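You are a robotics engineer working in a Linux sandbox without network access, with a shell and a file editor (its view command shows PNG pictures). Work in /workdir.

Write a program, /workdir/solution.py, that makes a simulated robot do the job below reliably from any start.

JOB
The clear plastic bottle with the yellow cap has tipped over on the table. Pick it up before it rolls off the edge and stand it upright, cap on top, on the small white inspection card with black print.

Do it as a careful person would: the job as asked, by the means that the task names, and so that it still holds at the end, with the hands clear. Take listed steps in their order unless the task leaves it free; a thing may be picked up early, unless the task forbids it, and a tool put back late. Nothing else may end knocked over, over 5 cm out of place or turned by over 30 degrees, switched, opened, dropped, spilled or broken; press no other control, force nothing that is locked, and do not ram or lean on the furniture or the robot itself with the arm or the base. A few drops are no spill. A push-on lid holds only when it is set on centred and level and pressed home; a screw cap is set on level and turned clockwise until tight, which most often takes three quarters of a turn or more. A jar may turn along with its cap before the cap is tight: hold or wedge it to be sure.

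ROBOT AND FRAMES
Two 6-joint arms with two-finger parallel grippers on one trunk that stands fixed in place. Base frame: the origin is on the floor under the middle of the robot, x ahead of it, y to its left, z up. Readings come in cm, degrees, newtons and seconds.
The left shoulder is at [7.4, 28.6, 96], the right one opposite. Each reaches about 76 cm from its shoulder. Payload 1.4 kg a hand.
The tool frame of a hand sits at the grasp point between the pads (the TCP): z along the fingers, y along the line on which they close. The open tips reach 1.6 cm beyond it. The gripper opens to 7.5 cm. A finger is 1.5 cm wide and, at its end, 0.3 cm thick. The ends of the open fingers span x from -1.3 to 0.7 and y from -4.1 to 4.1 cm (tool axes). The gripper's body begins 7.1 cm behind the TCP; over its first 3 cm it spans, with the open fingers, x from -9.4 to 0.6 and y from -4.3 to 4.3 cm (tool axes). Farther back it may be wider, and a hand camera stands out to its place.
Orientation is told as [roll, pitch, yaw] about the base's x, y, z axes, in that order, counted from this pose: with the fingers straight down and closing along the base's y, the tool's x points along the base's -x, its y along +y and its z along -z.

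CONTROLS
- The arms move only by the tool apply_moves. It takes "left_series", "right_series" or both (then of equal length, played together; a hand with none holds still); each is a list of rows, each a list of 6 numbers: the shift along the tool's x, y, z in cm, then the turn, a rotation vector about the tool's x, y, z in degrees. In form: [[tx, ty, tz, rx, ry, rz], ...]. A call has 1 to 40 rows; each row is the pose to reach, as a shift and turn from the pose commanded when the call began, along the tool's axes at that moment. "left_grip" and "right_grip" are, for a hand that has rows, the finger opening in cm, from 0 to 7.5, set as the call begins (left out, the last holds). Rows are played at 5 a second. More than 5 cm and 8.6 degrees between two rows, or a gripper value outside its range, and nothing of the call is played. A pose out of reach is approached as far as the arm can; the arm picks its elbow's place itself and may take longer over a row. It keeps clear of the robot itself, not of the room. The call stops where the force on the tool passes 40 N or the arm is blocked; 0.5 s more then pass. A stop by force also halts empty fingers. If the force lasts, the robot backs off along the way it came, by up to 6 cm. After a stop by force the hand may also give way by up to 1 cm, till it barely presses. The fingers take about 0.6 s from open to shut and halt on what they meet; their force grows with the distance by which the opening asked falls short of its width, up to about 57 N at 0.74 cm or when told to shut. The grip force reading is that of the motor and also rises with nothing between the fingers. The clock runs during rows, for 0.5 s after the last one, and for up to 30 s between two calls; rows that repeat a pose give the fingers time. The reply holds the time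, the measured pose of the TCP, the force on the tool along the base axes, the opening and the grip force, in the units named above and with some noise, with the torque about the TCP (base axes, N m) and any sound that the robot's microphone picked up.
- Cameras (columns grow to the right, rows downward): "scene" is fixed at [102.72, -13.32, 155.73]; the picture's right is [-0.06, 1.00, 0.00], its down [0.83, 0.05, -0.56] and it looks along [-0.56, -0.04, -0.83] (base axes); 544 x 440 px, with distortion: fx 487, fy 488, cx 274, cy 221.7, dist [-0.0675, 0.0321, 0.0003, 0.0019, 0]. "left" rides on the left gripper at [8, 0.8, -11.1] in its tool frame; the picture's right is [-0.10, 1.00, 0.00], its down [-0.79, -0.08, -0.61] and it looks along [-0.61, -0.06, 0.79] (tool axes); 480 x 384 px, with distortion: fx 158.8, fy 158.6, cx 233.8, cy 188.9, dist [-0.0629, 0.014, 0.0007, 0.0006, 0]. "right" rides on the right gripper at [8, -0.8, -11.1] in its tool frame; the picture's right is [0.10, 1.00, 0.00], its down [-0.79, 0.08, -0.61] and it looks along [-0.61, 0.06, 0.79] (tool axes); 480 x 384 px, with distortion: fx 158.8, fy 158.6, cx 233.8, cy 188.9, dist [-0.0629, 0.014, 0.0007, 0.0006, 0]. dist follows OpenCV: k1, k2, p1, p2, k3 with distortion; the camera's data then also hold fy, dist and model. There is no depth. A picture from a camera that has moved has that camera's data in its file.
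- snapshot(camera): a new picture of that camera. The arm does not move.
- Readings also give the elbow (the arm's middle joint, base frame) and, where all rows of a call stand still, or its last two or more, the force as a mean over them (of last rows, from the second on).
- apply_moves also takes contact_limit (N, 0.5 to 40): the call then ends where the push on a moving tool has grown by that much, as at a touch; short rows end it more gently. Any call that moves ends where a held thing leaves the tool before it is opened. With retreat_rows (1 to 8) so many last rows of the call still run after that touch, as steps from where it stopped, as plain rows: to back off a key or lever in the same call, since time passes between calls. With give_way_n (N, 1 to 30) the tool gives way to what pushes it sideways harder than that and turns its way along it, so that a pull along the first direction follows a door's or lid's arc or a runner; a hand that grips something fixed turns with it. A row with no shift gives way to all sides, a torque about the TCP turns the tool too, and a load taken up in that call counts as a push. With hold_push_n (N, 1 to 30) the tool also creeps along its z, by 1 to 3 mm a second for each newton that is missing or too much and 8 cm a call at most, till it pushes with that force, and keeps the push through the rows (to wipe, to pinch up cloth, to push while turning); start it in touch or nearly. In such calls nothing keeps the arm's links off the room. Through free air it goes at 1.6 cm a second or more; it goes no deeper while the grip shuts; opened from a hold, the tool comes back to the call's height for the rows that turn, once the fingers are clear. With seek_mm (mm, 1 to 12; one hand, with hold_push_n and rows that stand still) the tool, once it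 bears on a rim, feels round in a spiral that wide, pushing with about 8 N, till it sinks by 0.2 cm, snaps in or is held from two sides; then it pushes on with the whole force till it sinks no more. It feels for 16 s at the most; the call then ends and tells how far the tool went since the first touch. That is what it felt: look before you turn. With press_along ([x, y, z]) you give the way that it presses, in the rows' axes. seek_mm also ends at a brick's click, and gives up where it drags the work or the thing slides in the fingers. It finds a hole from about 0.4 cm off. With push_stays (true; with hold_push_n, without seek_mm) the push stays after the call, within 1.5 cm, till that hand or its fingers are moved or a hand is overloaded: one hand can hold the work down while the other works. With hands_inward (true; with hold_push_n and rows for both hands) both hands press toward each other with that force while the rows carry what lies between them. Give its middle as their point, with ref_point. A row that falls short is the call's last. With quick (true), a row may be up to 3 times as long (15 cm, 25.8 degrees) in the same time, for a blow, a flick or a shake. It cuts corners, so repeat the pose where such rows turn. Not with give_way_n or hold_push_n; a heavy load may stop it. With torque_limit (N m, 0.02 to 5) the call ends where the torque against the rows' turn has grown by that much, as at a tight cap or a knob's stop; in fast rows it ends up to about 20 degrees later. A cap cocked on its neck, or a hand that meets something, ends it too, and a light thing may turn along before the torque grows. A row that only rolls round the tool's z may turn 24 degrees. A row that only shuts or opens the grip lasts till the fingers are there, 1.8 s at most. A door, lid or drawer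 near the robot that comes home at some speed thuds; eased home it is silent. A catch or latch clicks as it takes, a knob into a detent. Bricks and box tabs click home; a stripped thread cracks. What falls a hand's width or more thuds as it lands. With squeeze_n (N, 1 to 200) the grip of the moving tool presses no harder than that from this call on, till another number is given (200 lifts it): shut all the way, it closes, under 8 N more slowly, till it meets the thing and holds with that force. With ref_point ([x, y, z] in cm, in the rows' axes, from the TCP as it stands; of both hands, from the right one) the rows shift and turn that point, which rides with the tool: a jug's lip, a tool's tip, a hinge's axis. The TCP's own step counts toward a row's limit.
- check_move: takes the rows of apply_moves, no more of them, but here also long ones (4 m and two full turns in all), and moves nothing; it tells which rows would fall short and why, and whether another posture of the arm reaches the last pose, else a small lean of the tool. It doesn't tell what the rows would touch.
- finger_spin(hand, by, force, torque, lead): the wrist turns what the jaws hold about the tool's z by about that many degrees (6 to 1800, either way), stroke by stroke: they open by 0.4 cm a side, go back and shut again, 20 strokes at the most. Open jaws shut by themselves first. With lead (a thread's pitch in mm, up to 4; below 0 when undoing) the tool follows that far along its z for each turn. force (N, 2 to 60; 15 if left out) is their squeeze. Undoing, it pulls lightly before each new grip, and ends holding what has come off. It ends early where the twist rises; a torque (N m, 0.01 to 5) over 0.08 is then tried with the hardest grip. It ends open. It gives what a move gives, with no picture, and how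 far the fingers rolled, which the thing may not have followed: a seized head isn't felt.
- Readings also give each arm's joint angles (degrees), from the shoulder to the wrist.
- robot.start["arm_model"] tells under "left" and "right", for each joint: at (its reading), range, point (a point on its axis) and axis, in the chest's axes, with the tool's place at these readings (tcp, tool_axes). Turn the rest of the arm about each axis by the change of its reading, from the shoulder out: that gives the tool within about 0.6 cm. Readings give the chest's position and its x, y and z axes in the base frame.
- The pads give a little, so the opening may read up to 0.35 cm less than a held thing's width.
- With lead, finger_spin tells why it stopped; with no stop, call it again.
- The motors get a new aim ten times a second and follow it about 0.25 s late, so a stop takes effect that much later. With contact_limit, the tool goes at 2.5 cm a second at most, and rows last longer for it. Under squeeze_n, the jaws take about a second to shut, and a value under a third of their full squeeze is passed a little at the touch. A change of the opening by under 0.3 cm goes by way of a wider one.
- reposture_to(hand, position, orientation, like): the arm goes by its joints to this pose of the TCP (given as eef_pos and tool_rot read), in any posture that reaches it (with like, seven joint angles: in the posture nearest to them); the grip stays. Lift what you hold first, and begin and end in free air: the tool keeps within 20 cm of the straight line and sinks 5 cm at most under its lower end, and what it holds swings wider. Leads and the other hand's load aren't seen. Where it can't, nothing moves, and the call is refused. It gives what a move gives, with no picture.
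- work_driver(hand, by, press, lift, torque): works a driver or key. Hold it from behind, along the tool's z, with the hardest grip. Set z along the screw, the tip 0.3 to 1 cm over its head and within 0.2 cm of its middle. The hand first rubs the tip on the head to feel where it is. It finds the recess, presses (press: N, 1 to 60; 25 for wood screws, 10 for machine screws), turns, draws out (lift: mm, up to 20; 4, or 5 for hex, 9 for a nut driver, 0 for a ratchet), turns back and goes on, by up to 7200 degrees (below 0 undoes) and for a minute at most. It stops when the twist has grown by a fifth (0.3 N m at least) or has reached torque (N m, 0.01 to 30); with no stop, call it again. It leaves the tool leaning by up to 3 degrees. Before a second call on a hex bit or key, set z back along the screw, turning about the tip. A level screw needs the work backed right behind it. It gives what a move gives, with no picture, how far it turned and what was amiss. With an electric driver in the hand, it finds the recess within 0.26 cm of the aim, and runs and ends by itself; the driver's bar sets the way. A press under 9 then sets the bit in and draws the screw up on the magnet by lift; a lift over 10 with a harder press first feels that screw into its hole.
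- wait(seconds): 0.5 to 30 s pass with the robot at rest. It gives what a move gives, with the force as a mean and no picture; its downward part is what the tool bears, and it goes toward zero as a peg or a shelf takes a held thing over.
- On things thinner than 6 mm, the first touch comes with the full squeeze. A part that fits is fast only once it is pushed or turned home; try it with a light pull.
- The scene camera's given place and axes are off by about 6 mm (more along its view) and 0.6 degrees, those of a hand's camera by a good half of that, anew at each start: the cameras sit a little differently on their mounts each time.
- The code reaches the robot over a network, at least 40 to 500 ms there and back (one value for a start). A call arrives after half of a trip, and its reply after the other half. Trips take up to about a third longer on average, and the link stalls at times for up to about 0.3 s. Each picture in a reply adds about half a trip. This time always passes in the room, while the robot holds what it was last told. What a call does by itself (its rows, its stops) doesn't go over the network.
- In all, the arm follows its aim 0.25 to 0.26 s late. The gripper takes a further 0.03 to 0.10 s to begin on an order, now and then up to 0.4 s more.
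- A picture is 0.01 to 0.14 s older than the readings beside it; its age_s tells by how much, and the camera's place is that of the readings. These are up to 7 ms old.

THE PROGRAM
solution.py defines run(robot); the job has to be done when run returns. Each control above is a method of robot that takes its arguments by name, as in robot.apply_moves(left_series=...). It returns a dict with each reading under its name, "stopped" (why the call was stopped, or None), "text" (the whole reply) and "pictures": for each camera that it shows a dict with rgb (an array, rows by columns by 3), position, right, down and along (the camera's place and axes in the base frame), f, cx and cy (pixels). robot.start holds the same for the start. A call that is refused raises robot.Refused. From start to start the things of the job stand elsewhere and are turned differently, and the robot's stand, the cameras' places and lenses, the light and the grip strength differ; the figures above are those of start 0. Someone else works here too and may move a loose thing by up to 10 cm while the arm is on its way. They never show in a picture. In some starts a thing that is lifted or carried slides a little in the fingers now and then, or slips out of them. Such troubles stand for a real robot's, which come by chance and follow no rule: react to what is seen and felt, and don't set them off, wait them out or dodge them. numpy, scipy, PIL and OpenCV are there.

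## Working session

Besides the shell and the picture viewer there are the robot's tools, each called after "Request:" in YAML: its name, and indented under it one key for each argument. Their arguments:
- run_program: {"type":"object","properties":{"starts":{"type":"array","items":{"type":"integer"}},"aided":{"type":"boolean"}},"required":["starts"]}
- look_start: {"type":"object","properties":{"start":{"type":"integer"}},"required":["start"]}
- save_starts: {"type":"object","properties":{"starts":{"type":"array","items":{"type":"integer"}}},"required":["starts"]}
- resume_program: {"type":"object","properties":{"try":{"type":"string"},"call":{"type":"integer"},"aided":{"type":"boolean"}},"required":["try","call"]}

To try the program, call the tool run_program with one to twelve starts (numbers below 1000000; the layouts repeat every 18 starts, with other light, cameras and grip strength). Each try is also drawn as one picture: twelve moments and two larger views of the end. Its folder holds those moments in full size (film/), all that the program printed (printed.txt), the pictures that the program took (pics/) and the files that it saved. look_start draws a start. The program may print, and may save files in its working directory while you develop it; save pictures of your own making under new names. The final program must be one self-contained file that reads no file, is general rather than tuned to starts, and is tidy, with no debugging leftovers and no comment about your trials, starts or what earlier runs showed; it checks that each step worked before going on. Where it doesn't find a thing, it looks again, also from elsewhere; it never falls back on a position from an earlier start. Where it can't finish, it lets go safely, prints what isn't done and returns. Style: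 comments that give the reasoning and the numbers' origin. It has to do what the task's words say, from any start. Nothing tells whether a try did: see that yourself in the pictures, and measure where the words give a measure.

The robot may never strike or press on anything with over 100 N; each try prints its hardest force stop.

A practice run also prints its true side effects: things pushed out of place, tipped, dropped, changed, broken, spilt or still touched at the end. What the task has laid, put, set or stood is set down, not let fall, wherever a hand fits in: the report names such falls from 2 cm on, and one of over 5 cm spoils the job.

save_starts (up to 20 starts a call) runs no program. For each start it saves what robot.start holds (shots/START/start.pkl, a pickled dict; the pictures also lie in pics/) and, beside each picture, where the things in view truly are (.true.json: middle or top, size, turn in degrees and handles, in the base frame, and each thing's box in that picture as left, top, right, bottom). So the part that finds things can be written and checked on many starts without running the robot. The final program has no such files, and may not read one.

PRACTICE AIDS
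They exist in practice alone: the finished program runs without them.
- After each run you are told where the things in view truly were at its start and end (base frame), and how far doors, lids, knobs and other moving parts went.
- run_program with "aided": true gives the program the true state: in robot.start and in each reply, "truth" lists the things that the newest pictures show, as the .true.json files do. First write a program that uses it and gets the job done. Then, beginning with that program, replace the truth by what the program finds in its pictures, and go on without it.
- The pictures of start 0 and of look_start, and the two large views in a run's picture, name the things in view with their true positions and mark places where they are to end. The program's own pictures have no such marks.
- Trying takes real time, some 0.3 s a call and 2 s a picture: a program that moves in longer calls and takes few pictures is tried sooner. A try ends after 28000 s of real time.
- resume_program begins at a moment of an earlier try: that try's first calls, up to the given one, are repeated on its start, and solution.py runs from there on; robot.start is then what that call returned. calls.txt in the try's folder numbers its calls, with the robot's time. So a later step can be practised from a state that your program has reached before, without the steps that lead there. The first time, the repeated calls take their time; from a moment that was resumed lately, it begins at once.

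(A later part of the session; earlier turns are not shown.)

Request:
run_program:
  starts: [0,1,2,3,4,5,8,9,11,13,14,16]
  aided: true

```text
start 0: the program ran to its end; ended at 91 s after 51 calls; force stops 0; side effects: none; picture: runs/013_start0/film.png
truly, at the start (base frame, cm): cleaner bottle middle [72.8, -6.0, 78.8], turned -90.0 degrees; inspection card middle [63.9, -28.1, 76.1], turned 117.0 degrees; pen middle [61.5, -5.3, 76.4], turned -90.0 degrees
truly, at the end (base frame, cm): cleaner bottle middle [64.0, -28.0, 85.0], turned -138.0 degrees; inspection card middle [63.6, -28.1, 76.1], turned 117.0 degrees; bottle cap middle [64.0, -28.0, 93.2], turned -138.0 degrees; pen middle [61.5, -5.3, 76.4], turned -90.0 degrees
TEST beside 0.8
The bottle stands on the card.

start 1: the program ran to its end; ended at 72 s after 36 calls; force stops 0; side effects: none; picture: runs/013_start1/film.png
truly, at the start (base frame, cm): cleaner bottle middle [72.8, 19.4, 78.8], turned -90.0 degrees; inspection card middle [67.4, 1.0, 76.1], turned -148.0 degrees; pen middle [61.5, 20.2, 76.4], turned -90.0 degrees
truly, at the end (base frame, cm): cleaner bottle middle [67.8, 1.2, 85.0], turned -129.0 degrees; inspection card middle [67.3, 0.9, 76.1], turned -148.0 degrees; pen middle [61.5, 20.2, 76.4], turned -90.0 degrees; bottle cap middle [67.8, 1.2, 93.2], turned -129.0 degrees
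TEST card [-3.8 -4.5]
Setback: the card is no longer where it was seen.
The bottle stands on the card.

start 2: the program ran to its end; ended at 102 s after 50 calls; force stops 0; side effects: none; picture: runs/013_start2/film.png
truly, at the start (base frame, cm): cleaner bottle middle [72.8, -1.4, 78.8], turned -90.0 degrees; inspection card middle [73.9, -17.5, 76.1], turned -165.0 degrees; pen middle [61.5, -0.7, 76.4], turned -90.0 degrees
truly, at the end (base frame, cm): cleaner bottle middle [75.1, -17.4, 85.0], turned -141.0 degrees; inspection card middle [73.9, -17.6, 76.1], turned -165.0 degrees; bottle cap middle [75.1, -17.4, 93.2], turned -141.0 degrees
TEST put 0.32
The bottle stands on the card.

start 3: the program ran to its end; ended at 98 s after 46 calls; force stops 0; side effects: none; picture: runs/013_start3/film.png
truly, at the start (base frame, cm): cleaner bottle middle [67.8, 18.5, 78.8], turned -90.0 degrees; inspection card middle [58.3, -15.7, 76.1], turned 118.0 degrees; pen middle [56.5, 19.3, 76.4], turned -90.0 degrees
truly, at the end (base frame, cm): cleaner bottle middle [58.7, -15.7, 85.0], turned -144.0 degrees; inspection card middle [58.3, -15.6, 76.1], turned 118.0 degrees; bottle cap middle [58.7, -15.7, 93.2], turned -144.0 degrees; pen middle [56.5, 19.3, 76.4], turned -90.0 degrees
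TEST put 0.56
The bottle stands on the card.

start 4: the program ran to its end; ended at 67 s after 31 calls; force stops 0; side effects: none; picture: runs/013_start4/film.png
truly, at the start (base frame, cm): cleaner bottle middle [72.8, 0.9, 78.8], turned -90.0 degrees; inspection card middle [71.7, -10.3, 76.1], turned 20.0 degrees; pen middle [61.5, 1.6, 76.4], turned -90.0 degrees
truly, at the end (base frame, cm): cleaner bottle middle [71.3, -10.4, 85.0], turned -141.0 degrees; inspection card middle [71.6, -10.4, 76.1], turned 20.0 degrees; bottle cap middle [71.3, -10.4, 93.2], turned -141.0 degrees
TEST card [-4.3  3.9]
The bottle stands on the card.

start 5: the program ran to its end; ended at 87 s after 53 calls; force stops 0; side effects: none; picture: runs/013_start5/film.png
truly, at the start (base frame, cm): cleaner bottle middle [67.7, -6.3, 78.8], turned -90.0 degrees; inspection card middle [65.3, -25.1, 76.1], turned -110.0 degrees; pen middle [56.5, -5.6, 76.4], turned -90.0 degrees
truly, at the end (base frame, cm): cleaner bottle middle [65.5, -25.1, 85.0], turned -137.0 degrees; inspection card middle [65.1, -25.1, 76.1], turned -110.0 degrees; bottle cap middle [65.5, -25.1, 93.2], turned -137.0 degrees; pen middle [56.5, -5.6, 76.4], turned -90.0 degrees
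TEST beside 0.61
The bottle stands on the card.

start 8: the program ran to its end; ended at 66 s after 36 calls; force stops 0; side effects: none; picture: runs/013_start8/film.png
truly, at the start (base frame, cm): cleaner bottle middle [72.8, 6.7, 78.8], turned -90.0 degrees; inspection card middle [64.0, -24.5, 76.1], turned -160.0 degrees
truly, at the end (base frame, cm): cleaner bottle middle [65.4, -24.1, 85.0], turned -156.0 degrees; inspection card middle [63.7, -24.6, 76.1], turned -160.0 degrees; bottle cap middle [65.4, -24.1, 93.2], turned -156.0 degrees; pen middle [61.5, 7.4, 76.4], turned -90.0 degrees
TEST card [5.3 7.8]
Setback: the card is no longer where it was seen.
The bottle stands on the card.

start 9: the program ran to its end; ended at 80 s after 43 calls; force stops 0; side effects: none; picture: runs/013_start9/film.png
truly, at the start (base frame, cm): cleaner bottle middle [77.8, 21.9, 78.8], turned -90.0 degrees; inspection card middle [73.7, -14.0, 76.1], turned -161.0 degrees
truly, at the end (base frame, cm): cleaner bottle middle [73.7, -14.1, 85.0], turned -148.0 degrees; inspection card middle [73.7, -14.0, 76.1], turned -161.0 degrees; pen middle [66.5, 22.6, 76.4], turned -90.0 degrees; bottle cap middle [73.7, -14.1, 93.2], turned -148.0 degrees
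TEST bottle [-3.3  4.9]
Setback: the bottle slipped out of the left hand.
The bottle stands on the card.

start 11: the program ran to its end; ended at 70 s after 37 calls; force stops 0; side effects: none; picture: runs/013_start11/film.png
truly, at the start (base frame, cm): cleaner bottle middle [72.8, 26.7, 78.8], turned -89.0 degrees; inspection card middle [74.5, -5.3, 76.1], turned -12.0 degrees; pen middle [61.5, 27.4, 76.4], turned -90.0 degrees
truly, at the end (base frame, cm): cleaner bottle middle [74.8, -5.1, 85.0], turned -139.0 degrees; inspection card middle [75.0, -5.3, 76.1], turned -13.0 degrees; pen middle [61.5, 27.4, 76.4], turned -90.0 degrees
TEST bottle [ 0.3 -8.4]
Setback: the bottle is no longer where it was seen.
The bottle stands on the card.

start 13: the program ran to its end; ended at 180 s after 94 calls; force stops 0; side effects: check card was pushed out of place; picture: runs/013_start13/film.png
truly, at the start (base frame, cm): cleaner bottle middle [72.8, 0.9, 78.8], turned -90.0 degrees; inspection card middle [74.8, -23.4, 76.1], turned -178.0 degrees; pen middle [61.5, 1.6, 76.4], turned -90.0 degrees
truly, at the end (base frame, cm): cleaner bottle middle [76.4, -12.3, 85.0], turned -121.0 degrees; inspection card middle [76.1, -12.4, 76.1], turned 117.0 degrees
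TEST beside 0.9
Setback: the bottle cannot be brought within the right hand's reach.
Setback: the card is no longer where it was seen.
Setback: the card is not to be seen.
The bottle stands on the card.

start 14: the program ran to its end; ended at 86 s after 51 calls; force stops 0; side effects: none; picture: runs/013_start14/film.png
truly, at the start (base frame, cm): cleaner bottle middle [72.7, 11.9, 78.8], turned -90.0 degrees; inspection card middle [70.1, -11.4, 76.1], turned 32.0 degrees; pen middle [61.5, 12.7, 76.4], turned -90.0 degrees
truly, at the end (base frame, cm): cleaner bottle middle [69.5, -11.7, 85.0], turned -146.0 degrees; inspection card middle [70.1, -11.4, 76.1], turned 32.0 degrees; pen middle [61.5, 12.7, 76.4], turned -90.0 degrees; bottle cap middle [69.5, -11.7, 93.2], turned -146.0 degrees
TEST beside 0.33
The bottle stands on the card.

start 16: the program ran to its end; ended at 72 s after 35 calls; force stops 0; side effects: none; picture: runs/013_start16/film.png
truly, at the start (base frame, cm): cleaner bottle middle [67.8, 24.5, 78.8], turned -90.0 degrees; inspection card middle [58.8, 6.9, 76.1], turned -26.0 degrees; pen middle [56.5, 25.3, 76.4], turned -90.0 degrees
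truly, at the end (base frame, cm): cleaner bottle middle [58.8, 7.2, 85.0], turned -127.0 degrees; inspection card middle [58.6, 6.8, 76.1], turned -26.0 degrees; pen middle [56.5, 25.3, 76.4], turned -90.0 degrees; bottle cap middle [58.8, 7.2, 93.2], turned -127.0 degrees
TEST card [ 3.3 -7.7]
Setback: the card is no longer where it was seen.
The bottle stands on the card.
```

```bash
cd /workdir/dev; wc -l p*.py; cat p1_geom.py p2_arm.py
```

```text
  222 p1_geom.py
  131 p2_arm.py
  296 p3_vision.py
  487 p4_job.py
   55 probe_base.py
 1191 total
import copy

import cv2
import numpy as np
from scipy import ndimage, optimize
from scipy.spatial.distance import cdist
from scipy.spatial.transform import Rotation

# ---------------------------------------------------------------------------
# Sizes (cm) and small geometry helpers
# ---------------------------------------------------------------------------
TABLE_Z = 76.0                      # measured height of the table top
STRIP = 25.0                        # depth of its free front strip; papers and boxes lie behind
CARD_Z = TABLE_Z + 0.2              # the card is 2 mm thick
CARD_SIZE = np.array([12.7, 7.6])   # a 5 x 3 inch card
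RADIUS, SHOULDER = 2.9, 9.7         # the bottle is straight from its foot up to its shoulder,
NECK_RADIUS, NECK = 1.45, 15.4      # tapers from there to its neck,
CAP_RADIUS, LENGTH = 1.65, 17.9     # and is yellow from the neck to its top
UP = np.array([0.0, 0.0, 1.0])
FINGERS_DOWN = np.diag([-1.0, 1.0, -1.0])   # the tool's axes at roll = pitch = yaw = 0
OPEN = 7.5


def unit(v):
    v = np.asarray(v, float)
    return v / np.maximum(np.linalg.norm(v, axis=-1, keepdims=True), 1e-9)


def dot(a, b):
    return np.sum(a * b, axis=-1)


def across(v, axis):
    """The part of v that is square to the unit vector axis."""
    return v - dot(v, axis)[..., None] * axis


def turn(rotvec):
    """Rotation matrices of rotation vectors in degrees."""
    return Rotation.from_rotvec(rotvec, degrees=True).as_matrix()


def turn_of(matrix):
    return Rotation.from_matrix(matrix).as_rotvec(degrees=True)


def angle(a, b):
    return np.degrees(np.arccos(np.clip(dot(unit(a), unit(b)), -1, 1)))


def swing(a, b):
    """The shortest rotation that takes direction a to direction b."""
    return turn(unit(np.cross(a, b)) * angle(a, b)[..., None])


def heading(yaw):
    yaw = np.radians(yaw)
    return np.stack([np.cos(yaw), np.sin(yaw), 0 * yaw], axis=-1)


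def pose(axes, place):
    """4 x 4 poses from axes (as columns) and places; both may be batches."""
    axes, place = np.asarray(axes, float), np.asarray(place, float)
    out = np.zeros(np.broadcast_shapes(axes.shape[:-2], place.shape[:-1]) + (4, 4))
    out[..., :3, :3], out[..., :3, 3], out[..., 3, 3] = axes, place, 1
    return out


def shifted(frame, by):
    return pose(frame[..., :3, :3], frame[..., :3, 3] + by)


def backed(tool, by):
    """The tool's pose drawn back along its fingers."""
    return shifted(tool, -by * tool[..., :3, 2])


def carry(frame, points):
    """Points (n x 3) given in a frame, or in each of a batch of frames."""
    return points @ np.swapaxes(frame[..., :3, :3], -1, -2) + frame[..., None, :3, 3]


def line(first, last, step=2.0, step_turn=6.0):
    """Poses on the straight way from first (left out) to last."""
    shift = last[:3, 3] - first[:3, 3]
    spin = turn_of(last[:3, :3] @ first[:3, :3].T)
    count = int(max(np.linalg.norm(shift) / step, np.linalg.norm(spin) / step_turn)) + 1
    part = np.arange(1, count + 1)[:, None] / count
    return pose(turn(part * spin) @ first[:3, :3], first[:3, 3] + part * shift)


class Bottle:
    """The middle of a bottle's foot and the direction from there to its cap; may be a batch."""

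    def __init__(self, foot, axis):
        self.foot, self.axis = np.broadcast_arrays(np.asarray(foot, float), unit(axis))

    def __getitem__(self, index):
        return Bottle(self.foot[index], self.axis[index])

    def at(self, height):
        return self.foot + np.asarray(height)[..., None] * self.axis

    def moved(self, frame):
        axes = frame[..., :3, :3]
        return Bottle(dot(axes, self.foot[..., None, :]) + frame[..., :3, 3], dot(axes, self.axis[..., None, :]))

    def lowest(self):
        """Height of the lowest point: it is on the rim of the foot, the shoulder or the cap."""
        level = np.hypot(self.axis[..., 0], self.axis[..., 1])
        rims = (0.0, RADIUS), (SHOULDER, RADIUS), (LENGTH, CAP_RADIUS)
        return np.min([self.at(height)[..., 2] - radius * level for height, radius in rims], axis=0)

    def grip(self, height, slant, side):
        """The tool's pose that grips `height` above the foot.

        `slant` is the angle between the fingers and the way to the cap, `side`
        the direction from the axis to the hand. The hand's camera is then on
        the side of the foot; a slant below 0 rolls it to the side of the cap.
        """
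        side = unit(across(side, self.axis))
        slant = np.radians(slant)[..., None]
        z = np.cos(slant) * self.axis - np.abs(np.sin(slant)) * side
        x = -np.sin(slant) * self.axis - np.sign(slant) * np.cos(slant) * side
        return pose(np.stack([x, np.cross(z, x), z], axis=-1), self.at(height))


# ---------------------------------------------------------------------------
# Reach and room of an arm
# ---------------------------------------------------------------------------
class Linkage:
    """Closed-form inverse kinematics, with all lengths from robot.start["arm_model"].

    A swivel carries a plane in which shoulder, elbow and wrist bend. The last
    two axes (a sideways bend and the roll) cross in that plane, at the `hub`.
    """

    def __init__(self, start, side):
        model = start["arm_model"][side]
        chest = pose(np.transpose(start["chest axes"]), start["chest position"])
        real = np.any(model["axis"], axis=1)
        axes = unit(np.array(model["axis"])[real] @ chest[:3, :3].T)
        points = carry(chest, np.array(model["point"])[real])
        tool = chest @ pose(turn(turn_of(np.transpose(model["tool_axes"]))), model["tcp"])
        self.low, self.high = np.array(model["range"])[real].T
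        self.swivel, shoulder, elbow, wrist = points[:4]
        hub = points[5] + axes[5] * dot(points[4] - points[5], axes[5])
        self.hub = carry(np.linalg.inv(tool), hub[None])
        ahead = np.cross(axes[1], UP)
        self.shoulder = dot(shoulder - self.swivel, ahead), (shoulder - self.swivel)[2]
        self.upper, self.fore, self.link = np.linalg.norm(np.diff([shoulder, elbow, wrist, hub], axis=0), axis=1)
        # The sense of each joint's reading, against the angles as solve() counts them.
        self.sense = np.sign([axes[0, 2], 1, 1, 1,
                              dot(axes[4], np.cross(hub - wrist, axes[1])), dot(axes[5], tool[:3, 2])])
        self.zero = np.zeros(6)
        self.rest = np.array(model["at"])[real], axes, points, tool
        self.zero = self.rest[0] - self.solve(tool)[0]

    def tool_at(self, joints):
        """Tool poses for rows of joint angles."""
        at, axes, points, tool = self.rest
        for i in reversed(range(6)):
            spin = turn((joints[..., i, None] - at[i]) * axes[i])
            tool = pose(spin, points[i] - spin @ points[i]) @ tool
        return tool

    def solve(self, tool):
        """Joint angles, and the places of elbow, wrist and hub, for tool poses."""
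        hub = carry(tool, self.hub)[..., 0, :]
        ahead = unit(across(hub - self.swivel, UP))
        normal = np.cross(UP, ahead)
        x, y, z = (tool[..., :3, i] for i in range(3))
        link = unit(across(z, normal))
        wrist = hub - self.link * link
        shoulder = self.swivel + self.shoulder[0] * ahead + self.shoulder[1] * UP
        span = wrist - shoulder
        length = np.linalg.norm(span, axis=-1)
        a, b = self.upper, self.fore
        bend = np.arccos(np.clip((length ** 2 - a * a - b * b) / (2 * a * b), -1, 1))
        lean = np.arctan2(dot(span, ahead), span[..., 2]) - np.arctan2(b * np.sin(bend), a + b * np.cos(bend))
        elbow = shoulder + a * (np.sin(lean)[..., None] * ahead + np.cos(lean)[..., None] * UP)
        pin = np.cross(normal, link)
        angles = np.stack([np.arctan2(ahead[..., 1], ahead[..., 0]), lean, bend,
                           np.arctan2(dot(link, ahead), link[..., 2]) - lean - bend,
                           np.arcsin(np.clip(dot(z, normal), -1, 1)),
                           np.arctan2(-dot(pin, y), dot(pin, x))], axis=-1)
        middle = (self.low + self.high) / 2
        joints = (np.degrees(angles) * self.sense + self.zero - middle + 180) % 360 - 180 + middle
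        return joints, elbow, wrist, hub

    def spare(self, tool):
        """The reach (cm) that is left. Its last 3 mm do not count: there the elbow swings 12 degrees for them."""
        bend = np.radians(self.solve(tool)[0][..., 2] - self.zero[2])
        a, b = self.upper, self.fore
        return a + b - np.sqrt(a * a + b * b + 2 * a * b * np.cos(bend)) - 0.3

    def slack(self, tool):
        """Degrees to the nearest joint limit, with 1 cm of spare reach counted as 8; below 0 is out of reach."""
        joints = self.solve(tool)[0]
        return np.minimum(np.minimum(joints - self.low, self.high - joints).min(axis=-1), 8 * self.spare(tool))

    def balls(self, tool, gap):
        """Centres and radii of balls that fill the hand and the forearm."""
        hand = hand_balls(gap)
        _, elbow, wrist, hub = self.solve(tool)
        motor = unit(np.cross(hub - wrist, np.cross(UP, hub - self.swivel)))
        arm = [elbow + k * (wrist - elbow) for k in np.linspace(0, 1, 6)] + [hub + 5.5 * motor, wrist + 4 * motor]
        centres = np.concatenate([carry(tool, hand[:, :3]), np.stack(arm, axis=-2)], axis=-2)
        return centres, np.r_[hand[:, 3], np.full(len(arm), 4.0)]


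def hand_balls(gap):
    """Rows of x, y, z, radius in the tool's frame, from the gripper's data sheet and its pictures."""
    # A finger is a wedge that widens from its tip to the slide; y counts outward from the pad.
    finger = [(0.4, 0.15, 1.3, 0.3), (-1.0, 0.15, 1.3, 0.3), (-0.1, 0.4, -0.2, 0.5), (-1.8, 0.4, -0.2, 0.5),
              (-0.7, 0.8, -2.0, 0.8), (-3.0, 0.8, -2.0, 0.8), (-1.5, 1.3, -4.0, 1.2), (-4.5, 1.3, -4.0, 1.2),
              (-0.8, 2.2, -6.3, 1.5), (-4.4, 2.2, -6.3, 1.6), (-8.0, 2.2, -6.3, 1.5)]
    balls = [(x, sign * (gap / 2 + y), z, r) for x, y, z, r in finger for sign in (-1, 1)]
    balls += [(x, y, -8.6, 1.8) for x in (-1.0, -4.4, -7.8) for y in (-2.8, 0.0, 2.8)]     # slide
    balls += [(-4.4, 0.0, z, 3.3) for z in (-11.5, -14.5, -17.5)]                            # motors
    balls += [(1.0, 0.0, -13.0, 1.2), (4.5, 0.0, -12.5, 1.2), (8.6, 0.0, -11.9, 2.0)]        # camera on its stalk
    return np.array(balls)


# ---------------------------------------------------------------------------
# Moving an arm
# ---------------------------------------------------------------------------
# The soft joints trail their command by their friction, against the way they
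# last went, and hang lower with the bottle in the hand (degrees, measured per joint).
FRICTION = np.array([0.18, 0.9, 0.5, 0.47, 0.32, 0.26])
SAG_EMPTY = np.array([0.0, 0.05, 0.15, 0.0, 0.0, 0.0])
SAG_LOADED = np.array([0.0, 0.7, 0.45, 1.45, 0.0, 0.0])
HEADROOM = 3.0          # over the table: a pen's thickness and what the arm may stray
MAX_ROWS = 40


class Setback(Exception):
    """A step did not work; the job is taken up again from a fresh look."""


class Arm:
    """One arm: its readings, what it was last told, and what it holds."""

    def __init__(self, robot, side, readings):
        self.robot, self.side, self.readings = robot, side, readings
        self.outward = 1.0 if side == "left" else -1.0
        self.linkage = Linkage(robot.start, side)
        self.aim = self.tool        # rows count from the commanded pose, so it is kept track of
        self.load = None            # the held bottle, in the tool's frame
        self.sunk = 0.0             # how much lower than its readings the hand was last found to be
        self.mount_votes = 0.0      # for each of MOUNT_SHIFTS, summed over the pictures so far

    @property
    def tool(self):
        spin = Rotation.from_euler("xyz", self.readings[self.side + "_tool_rot"], degrees=True)
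        return pose(spin.as_matrix() @ FINGERS_DOWN, self.readings[self.side + "_eef_pos"])

    @property
    def gap(self):
        return self.readings[self.side + "_finger_gap"]

    def holds(self):
        """Fingers that press while they are still over 2 cm apart have the bottle between them."""
        return 2.0 < self.gap < OPEN - 0.5 and self.readings[self.side + "_grasp_force"] > 10

    def held(self):
        return self.load.moved(self.tool)

    def grip_height(self):
        return -dot(self.load.foot, self.load.axis)

    def take_as_held(self, bottle):
        """Note where the bottle is in the hand; the flat pads keep its axis midway between them."""
        seen = bottle.moved(np.linalg.inv(self.tool))
        self.load = Bottle(seen.foot * [1, 0, 1], seen.axis * [1, 0, 1])

    def balls(self):
        return self.linkage.balls(self.tool, self.gap)

    def send(self, aims, grip=None, **options):
        """Play commanded poses; raises Setback if the call is stopped or the load is gone."""
        for first in range(0, len(aims), MAX_ROWS):
            part = aims[first:first + MAX_ROWS]
            steps = np.linalg.inv(self.aim) @ part
            options[self.side + "_series"] = np.c_[steps[:, :3, 3], turn_of(steps[:, :3, :3])].tolist()
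            if grip is not None:
                options[self.side + "_grip"] = grip
            reply = self.robot.apply_moves(**options)
            self.readings.update(reply)
            self.aim = self.tool if reply["stopped"] else part[-1]
            if self.load is not None and not self.holds():
                self.load = None
                raise Setback("the bottle slipped out of the %s hand" % self.side)
            if reply["stopped"]:
                raise Setback(reply["stopped"])

    def follow(self, path, resting=False):
        """Go along poses, leading each joint by what it would trail; a `resting` load weighs on the table instead."""
        joints = self.linkage.solve(np.concatenate([self.tool[None], path]))[0]
        sag = SAG_EMPTY if self.load is None or resting else SAG_LOADED
        lead = np.clip((self.linkage.solve(self.aim)[0] - joints[0] + sag) / FRICTION, -1, 1)
        aims = [self.aim]
        for before, now in zip(joints, joints[1:]):
            # The lead changes sides over 0.3 degrees of travel, so that idle joints do not chatter.
            lead = np.clip(lead + (now - before) / 0.15, -1, 1)
            aims.extend(line(aims[-1], self.linkage.tool_at(now + lead * FRICTION - sag), 4.5, 8.0))
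        self.send(np.array(aims[1:]))

    def move(self, goal, step=1.0, within=0.5):
        """Go straight to a pose, and correct what the readings say is left over."""
        for _ in range(3):
            self.follow(line(self.tool, goal, step, 3.0 * step))
            if self.off(goal) < within:
                return
            step = 0.5
        if self.off(goal) > within + 1.0:
            raise Setback("the %s hand did not get where it was sent" % self.side)

    def off(self, goal):
        return np.linalg.norm(goal[:3, 3] - self.tool[:3, 3])

    def headroom(self, tools, load=None):
        """Height over the table of the lowest part of the arm and its load."""
        centres, radii = self.linkage.balls(tools, OPEN)
        lowest = (centres[..., 2] - radii).min(axis=-1)
        if load is not None:
            lowest = np.minimum(lowest, load.moved(tools).lowest())
        return lowest - TABLE_Z - max(self.sunk, 0)

    def way(self, first, last, load=None, step=3.0):
        """The straight way, raised wherever it would come near the table and drawn in where it is too far."""
        path = np.concatenate([first[None], line(first, last, step, 2.5 * step)])
        path = shifted(path, np.maximum(HEADROOM - self.headroom(path, load), 0)[:, None] * UP)
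        for _ in range(12):
            far = self.linkage.spare(path) < 0
            path = shifted(path, 0.5 * far[:, None] * unit(across(self.linkage.swivel - path[:, :3, 3], UP)))
        return np.concatenate([line(first, path[0], 1.0), path[1:], line(path[-1], last, 1.0)])

    def travel(self, goal, within=1.0):
        self.follow(self.way(self.tool, goal))
        if self.off(goal) > within:
            self.move(goal, within=within)

    def shut(self, bottle):
        """Grip the bottle and tell whether it is there. It is stiff and smooth, so it gets the full squeeze."""
        self.send(np.array([self.aim] * 4), grip=0.0)
        if self.holds():
            self.take_as_held(bottle)
        return self.load is not None

    def open(self):
        self.load = None
        self.send(np.array([self.aim] * 2), grip=OPEN)
```

```bash
cd /workdir/dev; cat p3_vision.py
```

```text
# ---------------------------------------------------------------------------
# Finding the bottle, the card and the table's edge in a picture
# ---------------------------------------------------------------------------
SEARCH_X, SEARCH_Y = (42, 90), (-56, 56)    # all of the table that an arm can reach
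TILE = 8                                    # over so many cm an outline keeps its shape in the picture
# Steps, in log colour, that surely mark an outline: about half of what the things show.
BODY_STEP, CAP_STEP, CARD_STEP = 0.07, 0.35, 0.55
# A hand's camera sits up to a centimetre from its given place, as much as the fingers have to spare
# round the bottle. It is located by their edges, here of the open right hand in the tool's frame
# (traced in its pictures; the left hand is the mirror image), among these shifts (right, down, along).
FINGER_EDGES = (((0.36, -4.09, 1.77), (1.06, -4.36, -2.04), (0.39, -6.23, -4.95), (0.47, -6.15, -6.53)),
                ((-0.31, -3.74, 1.87), (-4.07, -3.85, -3.09)), ((0.49, -2.6, -6.32), (0.41, -0.56, -6.3)),
                ((-0.54, -0.07, -6.9), (-0.27, 2.12, -7.03)), ((0.21, 3.15, -0.51), (-7.22, 4.7, -3.07)),
                ((-0.02, 4.42, 2.49), (1.45, 3.88, -2.28), (-0.05, 6.82, -4.82)),
                ((0.61, 6.3, -6.23), (-4.33, 6.49, -6.06)))
MOUNT_SHIFTS = np.mgrid[-1:1.01:0.1, -1:1.01:0.1, -2:2.01:0.2].reshape(3, -1).T


class View:
    """A picture with its camera model, and the arms that may hide things in it."""

    def __init__(self, picture, centres, radii):
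        self.picture, self.centres, self.radii = picture, centres, radii
        self.place = np.asarray(picture["position"], float)
        self.axes = np.array([picture["right"], picture["down"], picture["along"]], float)
        self.rgb = np.asarray(picture["rgb"], np.float32)
        # Logarithms make steps independent of exposure and colour cast; the 12 calms the grain in the dark.
        self.log = np.log(cv2.GaussianBlur(self.rgb, (0, 0), 0.8) + 12)
        self.tint = self.log[..., 1] - self.log[..., 2]   # the amber plastic takes away some blue, the cap most of it
        self.light = self.log.min(axis=-1)                # only white things are bright in all three colours

    def project(self, points):
        picture = self.picture
        local = (points - self.place) @ self.axes.T
        depth = np.maximum(local[..., 2], 0.1)
        x, y = np.clip(local[..., 0] / depth, -3, 3), np.clip(local[..., 1] / depth, -3, 3)
        k1, k2, p1, p2, k3 = picture.get("dist", np.zeros(5))
        r = np.minimum(x * x + y * y, 4.5)      # the polynomial holds only out to the picture's corners
        radial = 1 + r * (k1 + r * (k2 + r * k3))
        u = x * radial + 2 * p1 * x * y + p2 * (r + 2 * x * x)
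        v = y * radial + 2 * p2 * x * y + p1 * (r + 2 * y * y)
        return np.stack([picture["f"] * u + picture["cx"], picture.get("fy", picture["f"]) * v + picture["cy"]], -1)

    def scale(self, points):
        """Pixels per cm at these points."""
        return self.picture["f"] / np.maximum((points - self.place) @ self.axes[2], 4.0)

    def frames(self, pixels):
        return np.all((pixels > 3) & (pixels < np.array(self.tint.shape[::-1]) - 4), axis=-1)

    def shows(self, points):
        """Which points lie in the picture with no arm in front of them."""
        rays = points - self.place
        along = unit(rays) @ (self.centres - self.place).T
        beside = np.sum((self.centres - self.place) ** 2, axis=-1) - along ** 2
        hidden = (beside < (self.radii + 0.3) ** 2) & (along > 2) & (along < np.linalg.norm(rays, axis=-1)[:, None])
        return self.frames(self.project(points)) & ~hidden.any(axis=1)

    def behind(self, bottle, margin=0.0):
        """The same view, in which the bottle hides things too: it bends what is seen through it."""
        view = copy.copy(self)
        view.centres = np.r_[self.centres, bottle.at(np.array([2.0, 4, 6, 8, 10, 13, 16]))]
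        view.radii = np.r_[self.radii, margin + np.r_[[RADIUS] * 5, 2.2, 1.8]]
        return view

    @staticmethod
    def sample(layer, pixels):
        flat = np.ascontiguousarray(pixels, np.float32).reshape(len(pixels), -1, 2)
        values = cv2.remap(layer, flat, None, cv2.INTER_LINEAR, borderMode=cv2.BORDER_REPLICATE)
        return values.reshape(pixels.shape[:-1] + layer.shape[2:])


def mount_votes(view, tool, outward):
    """How well the open fingers' edges match the picture for each of MOUNT_SHIFTS."""
    lines = [np.array(corners) * [1, -outward, 1] for corners in FINGER_EDGES]
    starts, ends = (carry(tool, np.concatenate([corners[part] for corners in lines])) for part in np.s_[:-1, 1:])
    sides = np.repeat(ends - starts, 8, axis=0)
    points = np.repeat(starts, 8, axis=0) + np.tile(np.linspace(0.06, 0.94, 8), len(starts))[:, None] * sides
    u, v = unit(view.project(points + 0.01 * sides) - view.project(points)).T
    # Directions go by their doubled angle, so it is all one whether the finger or the background is darker.
    gx, gy = (cv2.Sobel(view.log, cv2.CV_32F, *order) / 4 for order in ((1, 0), (0, 1)))
    strength = (dot(gx, gx) + dot(gy, gy) + 0.15 ** 2) ** 0.85
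    grain = np.dstack([(dot(gx, gx) - dot(gy, gy)) / strength, 2 * dot(gx, gy) / strength])
    pixels = view.project(points - (MOUNT_SHIFTS @ view.axes)[:, None])
    return dot(view.sample(grain, pixels), np.c_[v * v - u * u, -2 * u * v]).mean(axis=1)


def convex_outline(view, cloud, count):
    """Evenly spaced points on the outline of a convex solid, their outward normals, and the outline's pixels."""
    pixels = view.project(cloud).astype(np.float32)
    ring = cv2.convexHull(pixels, returnPoints=False)[:, 0]
    ring = np.r_[ring, ring[0]]
    run = np.r_[0, np.cumsum(np.linalg.norm(np.diff(pixels[ring], axis=0), axis=1))]
    marks = np.linspace(0, run[-1], 4 * count, endpoint=False)
    points = np.stack([np.interp(marks, run, cloud[ring, i]) for i in range(3)], axis=-1)
    along = unit(view.project(points[2::4]) - view.project(points[::4]))
    return points[1::4], along[:, ::-1] * [1, -1], pixels[ring]


def bottle_outline(view, bottle):
    """Points, normals and expected steps round the body and the cap."""
    first = unit(across(view.place - bottle.foot, bottle.axis))
    circle = heading(np.arange(0, 360, 12))[:, :2] @ [first, np.cross(bottle.axis, first)]
    body = [(0, RADIUS - 0.7), (0.3, RADIUS - 0.2), (1, RADIUS), (SHOULDER, RADIUS), (NECK, NECK_RADIUS)]
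    cap = [(NECK, CAP_RADIUS), (LENGTH, CAP_RADIUS)]
    solids = [convex_outline(view, np.concatenate([bottle.at(h) + r * circle for h, r in rims]), count)
              for rims, count in ((body, 60), (cap, 20))]
    parts = []
    for (points, normals, _), other, step in zip(solids, solids[::-1], (BODY_STEP, CAP_STEP)):
        free = np.array([cv2.pointPolygonTest(other[2], tuple(p), True) < -1.5 for p in view.project(points)])
        parts.append((points[free], normals[free], np.full(free.sum(), step)))
    return [np.concatenate(column) for column in zip(*parts)]


def card_outline(view, card):
    corners = carry(card, np.c_[CARD_SIZE / 2 * [[1, 1], [-1, 1], [-1, -1], [1, -1], [1, 1]], np.zeros(5)])
    sides = np.repeat(np.diff(corners, axis=0), 16, axis=0)
    points = np.repeat(corners[:4], 16, axis=0) + np.tile(np.linspace(0.08, 0.92, 16), 4)[:, None] * sides
    along = unit(view.project(points + 0.01 * sides) - view.project(points))
    return points, along[:, ::-1] * [-1, 1], np.full(len(points), CARD_STEP)


def outline(view, thing):
    """The layer in which a thing (a Bottle, or the card's pose) stands out, and its outline."""
    if isinstance(thing, Bottle):
        return (view.tint, *bottle_outline(view, thing))
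    return (view.light, *card_outline(view, thing))


def displaced(thing, frame):
    return thing.moved(frame) if isinstance(thing, Bottle) else frame @ thing


def match(view, thing, changes, blur):
    """How well the outline matches, to within `blur` cm, after each change of pose: 1 at best."""
    layer, points, normals, steps = outline(view, thing)
    if len(points) < 20:
        return np.zeros(len(changes))
    pixels = view.project(carry(changes, points))
    reach = normals * (1.5 + blur * view.scale(points))[:, None]
    step = view.sample(layer, pixels - reach) - view.sample(layer, pixels + reach)
    return np.mean(np.tanh(step / steps) * view.frames(pixels), axis=1)


def edges_near(view, thing, reach):
    """Outline points in sight, their normals, the pixels of the edges near them, and which edges are real."""
    layer, points, normals, steps = outline(view, thing)
    shown = view.shows(points)
    offsets = np.arange(-reach - 4, reach + 4.1, 0.5)
    pixels = view.project(points)[:, None] + offsets[:, None] * normals[:, None]
    # The mean over 3 px inside less that over 3 px outside; of several edges the nearer is preferred.
    step = ndimage.correlate1d(view.sample(layer, pixels), np.r_[[1] * 6, 0, 0, 0, [-1] * 6] / 6, axis=1)
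    merit = np.sqrt(np.maximum(step, 0)) * np.maximum(1 - 0.5 * (offsets / reach) ** 2, 0) * (abs(offsets) <= reach)
    best = merit.argmax(axis=1)
    real = step[np.arange(len(best)), best] > 0.6 * steps
    # Blur shifts a step in log colour toward its dark side; the plain colours give its true place.
    slope = np.sum(np.gradient(view.sample(view.rgb, pixels), axis=1) ** 2, axis=-1) + 1e-6
    weight = slope * np.exp(-0.5 * ((offsets - offsets[best, None]) / 2.0) ** 4)
    found = view.project(points) + (weight @ offsets / weight.sum(axis=1))[:, None] * normals
    return points[shown], normals[shown], found[shown], real[shown]


def fit(view, guess, pivot, spread):
    """Fit a thing's outline to the picture; gives the thing and the share of its outline that was found.

    `spread` tells how far the guess may be off: three shifts (cm) along and
    three turns (degrees) about the axes of the frame `pivot`.
    """
    back = np.linalg.inv(pivot)

    def change(x):
        x = x * spread
        return pivot @ pose(turn(x[..., 3:]), x[..., :3]) @ back

    def misses(x):
        return dot(view.project(carry(change(x), points)) - found, normals)

    def residuals(x):
        # Neighbouring points err together, hence the low weight; far misses count less (Cauchy).
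        return np.r_[0.8 * misses(x)[real] / np.hypot(1, misses(x)[real] / (0.35 * reach)), x]

    tries = np.r_[np.zeros((1, 6)), np.random.default_rng(0).normal(size=(1500, 6))]
    x = tries[np.argmax(match(view, guess, change(tries), 0.35) - 0.008 * dot(tries, tries))]
    for reach in (10, 6, 4, 3):
        points, normals, found, real = edges_near(view, displaced(guess, change(x)), reach)
        if real.sum() < 10:
            return guess, 0.0
        points = carry(np.linalg.inv(change(x)), points)
        x = optimize.least_squares(residuals, x, max_nfev=15).x
    return displaced(guess, change(x)), np.mean(real & (abs(misses(x)) < 1.5))


def in_sight(view, thing):
    """The share of a thing's outline that is neither hidden nor outside the picture."""
    return view.shows(outline(view, thing)[1]).mean()


def search(view, layer, step, height, shapes):
    """The best matches anywhere on the table; `shapes` are centred on the origin, which goes to `height`."""
    grid = np.mgrid[slice(*SEARCH_X), slice(*SEARCH_Y)].reshape(2, -1).T
    places = np.c_[grid, np.full(len(grid), height)]
    places = places[view.shows(places)]
    if len(places) < 100:
        return []
    values = view.sample(cv2.dilate(layer, np.ones((3, 3))), view.project(places))
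    places = places[values > np.percentile(values, 25) + step]
    tiles = places[:, :2] // TILE
    hits = []
    for tile in np.unique(tiles, axis=0):
        here = places[np.all(tiles == tile, axis=1)]
        middle = here.mean(axis=0)
        changes = pose(np.eye(3), here - middle)
        scores = np.array([match(view, displaced(shape, pose(np.eye(3), middle)), changes, 0.6) for shape in shapes])
        shape, place = np.unravel_index(scores.argmax(), scores.shape)
        hits.append((scores.max(), displaced(shapes[shape], pose(np.eye(3), here[place]))))
    return [thing for score, thing in sorted(hits, key=lambda hit: -hit[0])[:6] if score > 0.3]


def fit_bottle(view, guess, firm, firm_spread, loose_spread, height=LENGTH / 2):
    """Fit the bottle; each spread is (cm, degrees), the firm one toward the direction `firm`."""
    firm = unit(across(firm, guess.axis))
    pivot = pose(np.stack([firm, np.cross(guess.axis, firm), guess.axis], axis=-1), guess.at(height))
    spread = [firm_spread[0], loose_spread[0], loose_spread[0], loose_spread[1], firm_spread[1], 0]
    return fit(view, guess, pivot, np.array(spread))


def cap_shown(view, bottle):
    """The share of the cap's place that is much yellower than the body."""
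    cap = bottle.at(LENGTH - 1.2) + np.mgrid[-1:2, -1:2, -1:2].reshape(3, -1).T * 0.9
    body = view.sample(view.tint, view.project(bottle.at(np.linspace(1, SHOULDER, 9))))
    return np.mean(view.sample(view.tint, view.project(cap)) > np.median(body) + 0.6 * CAP_STEP)


def find_bottle(view, spread):
    """The bottle, lying or standing anywhere on the table, or None."""
    shapes = [Bottle(-4.0 * axis, axis) for axis in heading(np.arange(0, 360, 15))] + [Bottle(-RADIUS * UP, UP)]
    best, merit = None, 0.75       # the outline laid on the wrong way round reaches about 0.6
    for guess in search(view, view.tint, BODY_STEP, TABLE_Z + RADIUS, shapes):
        if guess.axis[2] > 0.5:
            bottle, share = fit_bottle(view, guess, heading(0.0), (1.0, spread[1]), (1.0, spread[1]))
        else:
            bottle, share = fit_bottle(view, guess, UP, spread, (1.5, 7.0))
        score = share * np.sqrt(in_sight(view, bottle)) + 0.25 * cap_shown(view, bottle)
        if score > merit:
            best, merit = bottle, score
    return best


def find_card(view, spread, last_seen):
    """The card's pose, or None.

    Any white corner makes half a card, so well over half of the outline has to
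    be found. Less will do only to confirm that it lies where it was last seen.
    """
    shapes = [pose(turn(yaw * UP), np.zeros(3)) for yaw in range(0, 180, 12)]
    guesses = [(guess, 0.65) for guess in search(view, view.light, CARD_STEP, CARD_Z, shapes)]
    if last_seen is not None:
        guesses.append((last_seen, 0.3))
    for guess, needed in guesses:
        card, share = fit(view, guess, guess, np.array([1.2, 1.2, spread[0], spread[1], spread[1], 6.0]))
        if share > 0.75 and share * in_sight(view, card) > needed:
            return card
    return None


def find_edge(view, on_table):
    """The x of the table's front edge, before a place known to be on the table; None if it is unclear.

    The robot faces the table squarely, so the edge is the first step in colour
    that runs all along y. The median takes out the top's mottling and the things on it.
    """
    xs = np.arange(on_table, on_table - 25, -0.25)
    x, y = np.meshgrid(xs, np.arange(-45, 45.0), indexing="ij")
    places = np.stack([x, y, np.full(x.shape, TABLE_Z)], axis=-1)
    colour = np.log(view.sample(view.rgb, view.project(places)) + 12)
    shown = view.shows(places.reshape(-1, 3)).reshape(x.shape)
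    both = shown[3:] & shown[:-3]
    steps = np.array([np.abs(np.median(row[seen], axis=0)).max() if seen.sum() > 25 else 0.0
                      for row, seen in zip(colour[3:] - colour[:-3], both)])
    peaks = np.flatnonzero((steps > max(0.08, 0.4 * steps.max())) & (steps == ndimage.maximum_filter1d(steps, 5)))
    return xs[peaks[0]] - 0.375 if len(peaks) else None


def find_clutter(view, edge, bottle, card, height=TABLE_Z):
    """Places on the table's front strip where something shows other than its bare top, the bottle or the card."""
    grid = np.mgrid[edge + 2:edge + STRIP - 2, slice(*SEARCH_Y)].reshape(2, -1).T
    places = np.c_[grid, np.full(len(grid), height)]
    off_card = np.any(abs(carry(np.linalg.inv(card), places)[:, :2]) > CARD_SIZE / 2 + 3, axis=1)
    steep = unit(view.place - places)[:, 2] > 0.4       # a grazing look misplaces things
    places = places[view.behind(bottle, 0.9).shows(places) & off_card & steep]
    if not len(places):
        return places
    colour = view.sample(view.log, view.project(places))
    return places[(colour - np.median(colour, axis=0)).max(axis=1) > 0.6]    # the mottling stays under 0.4
```

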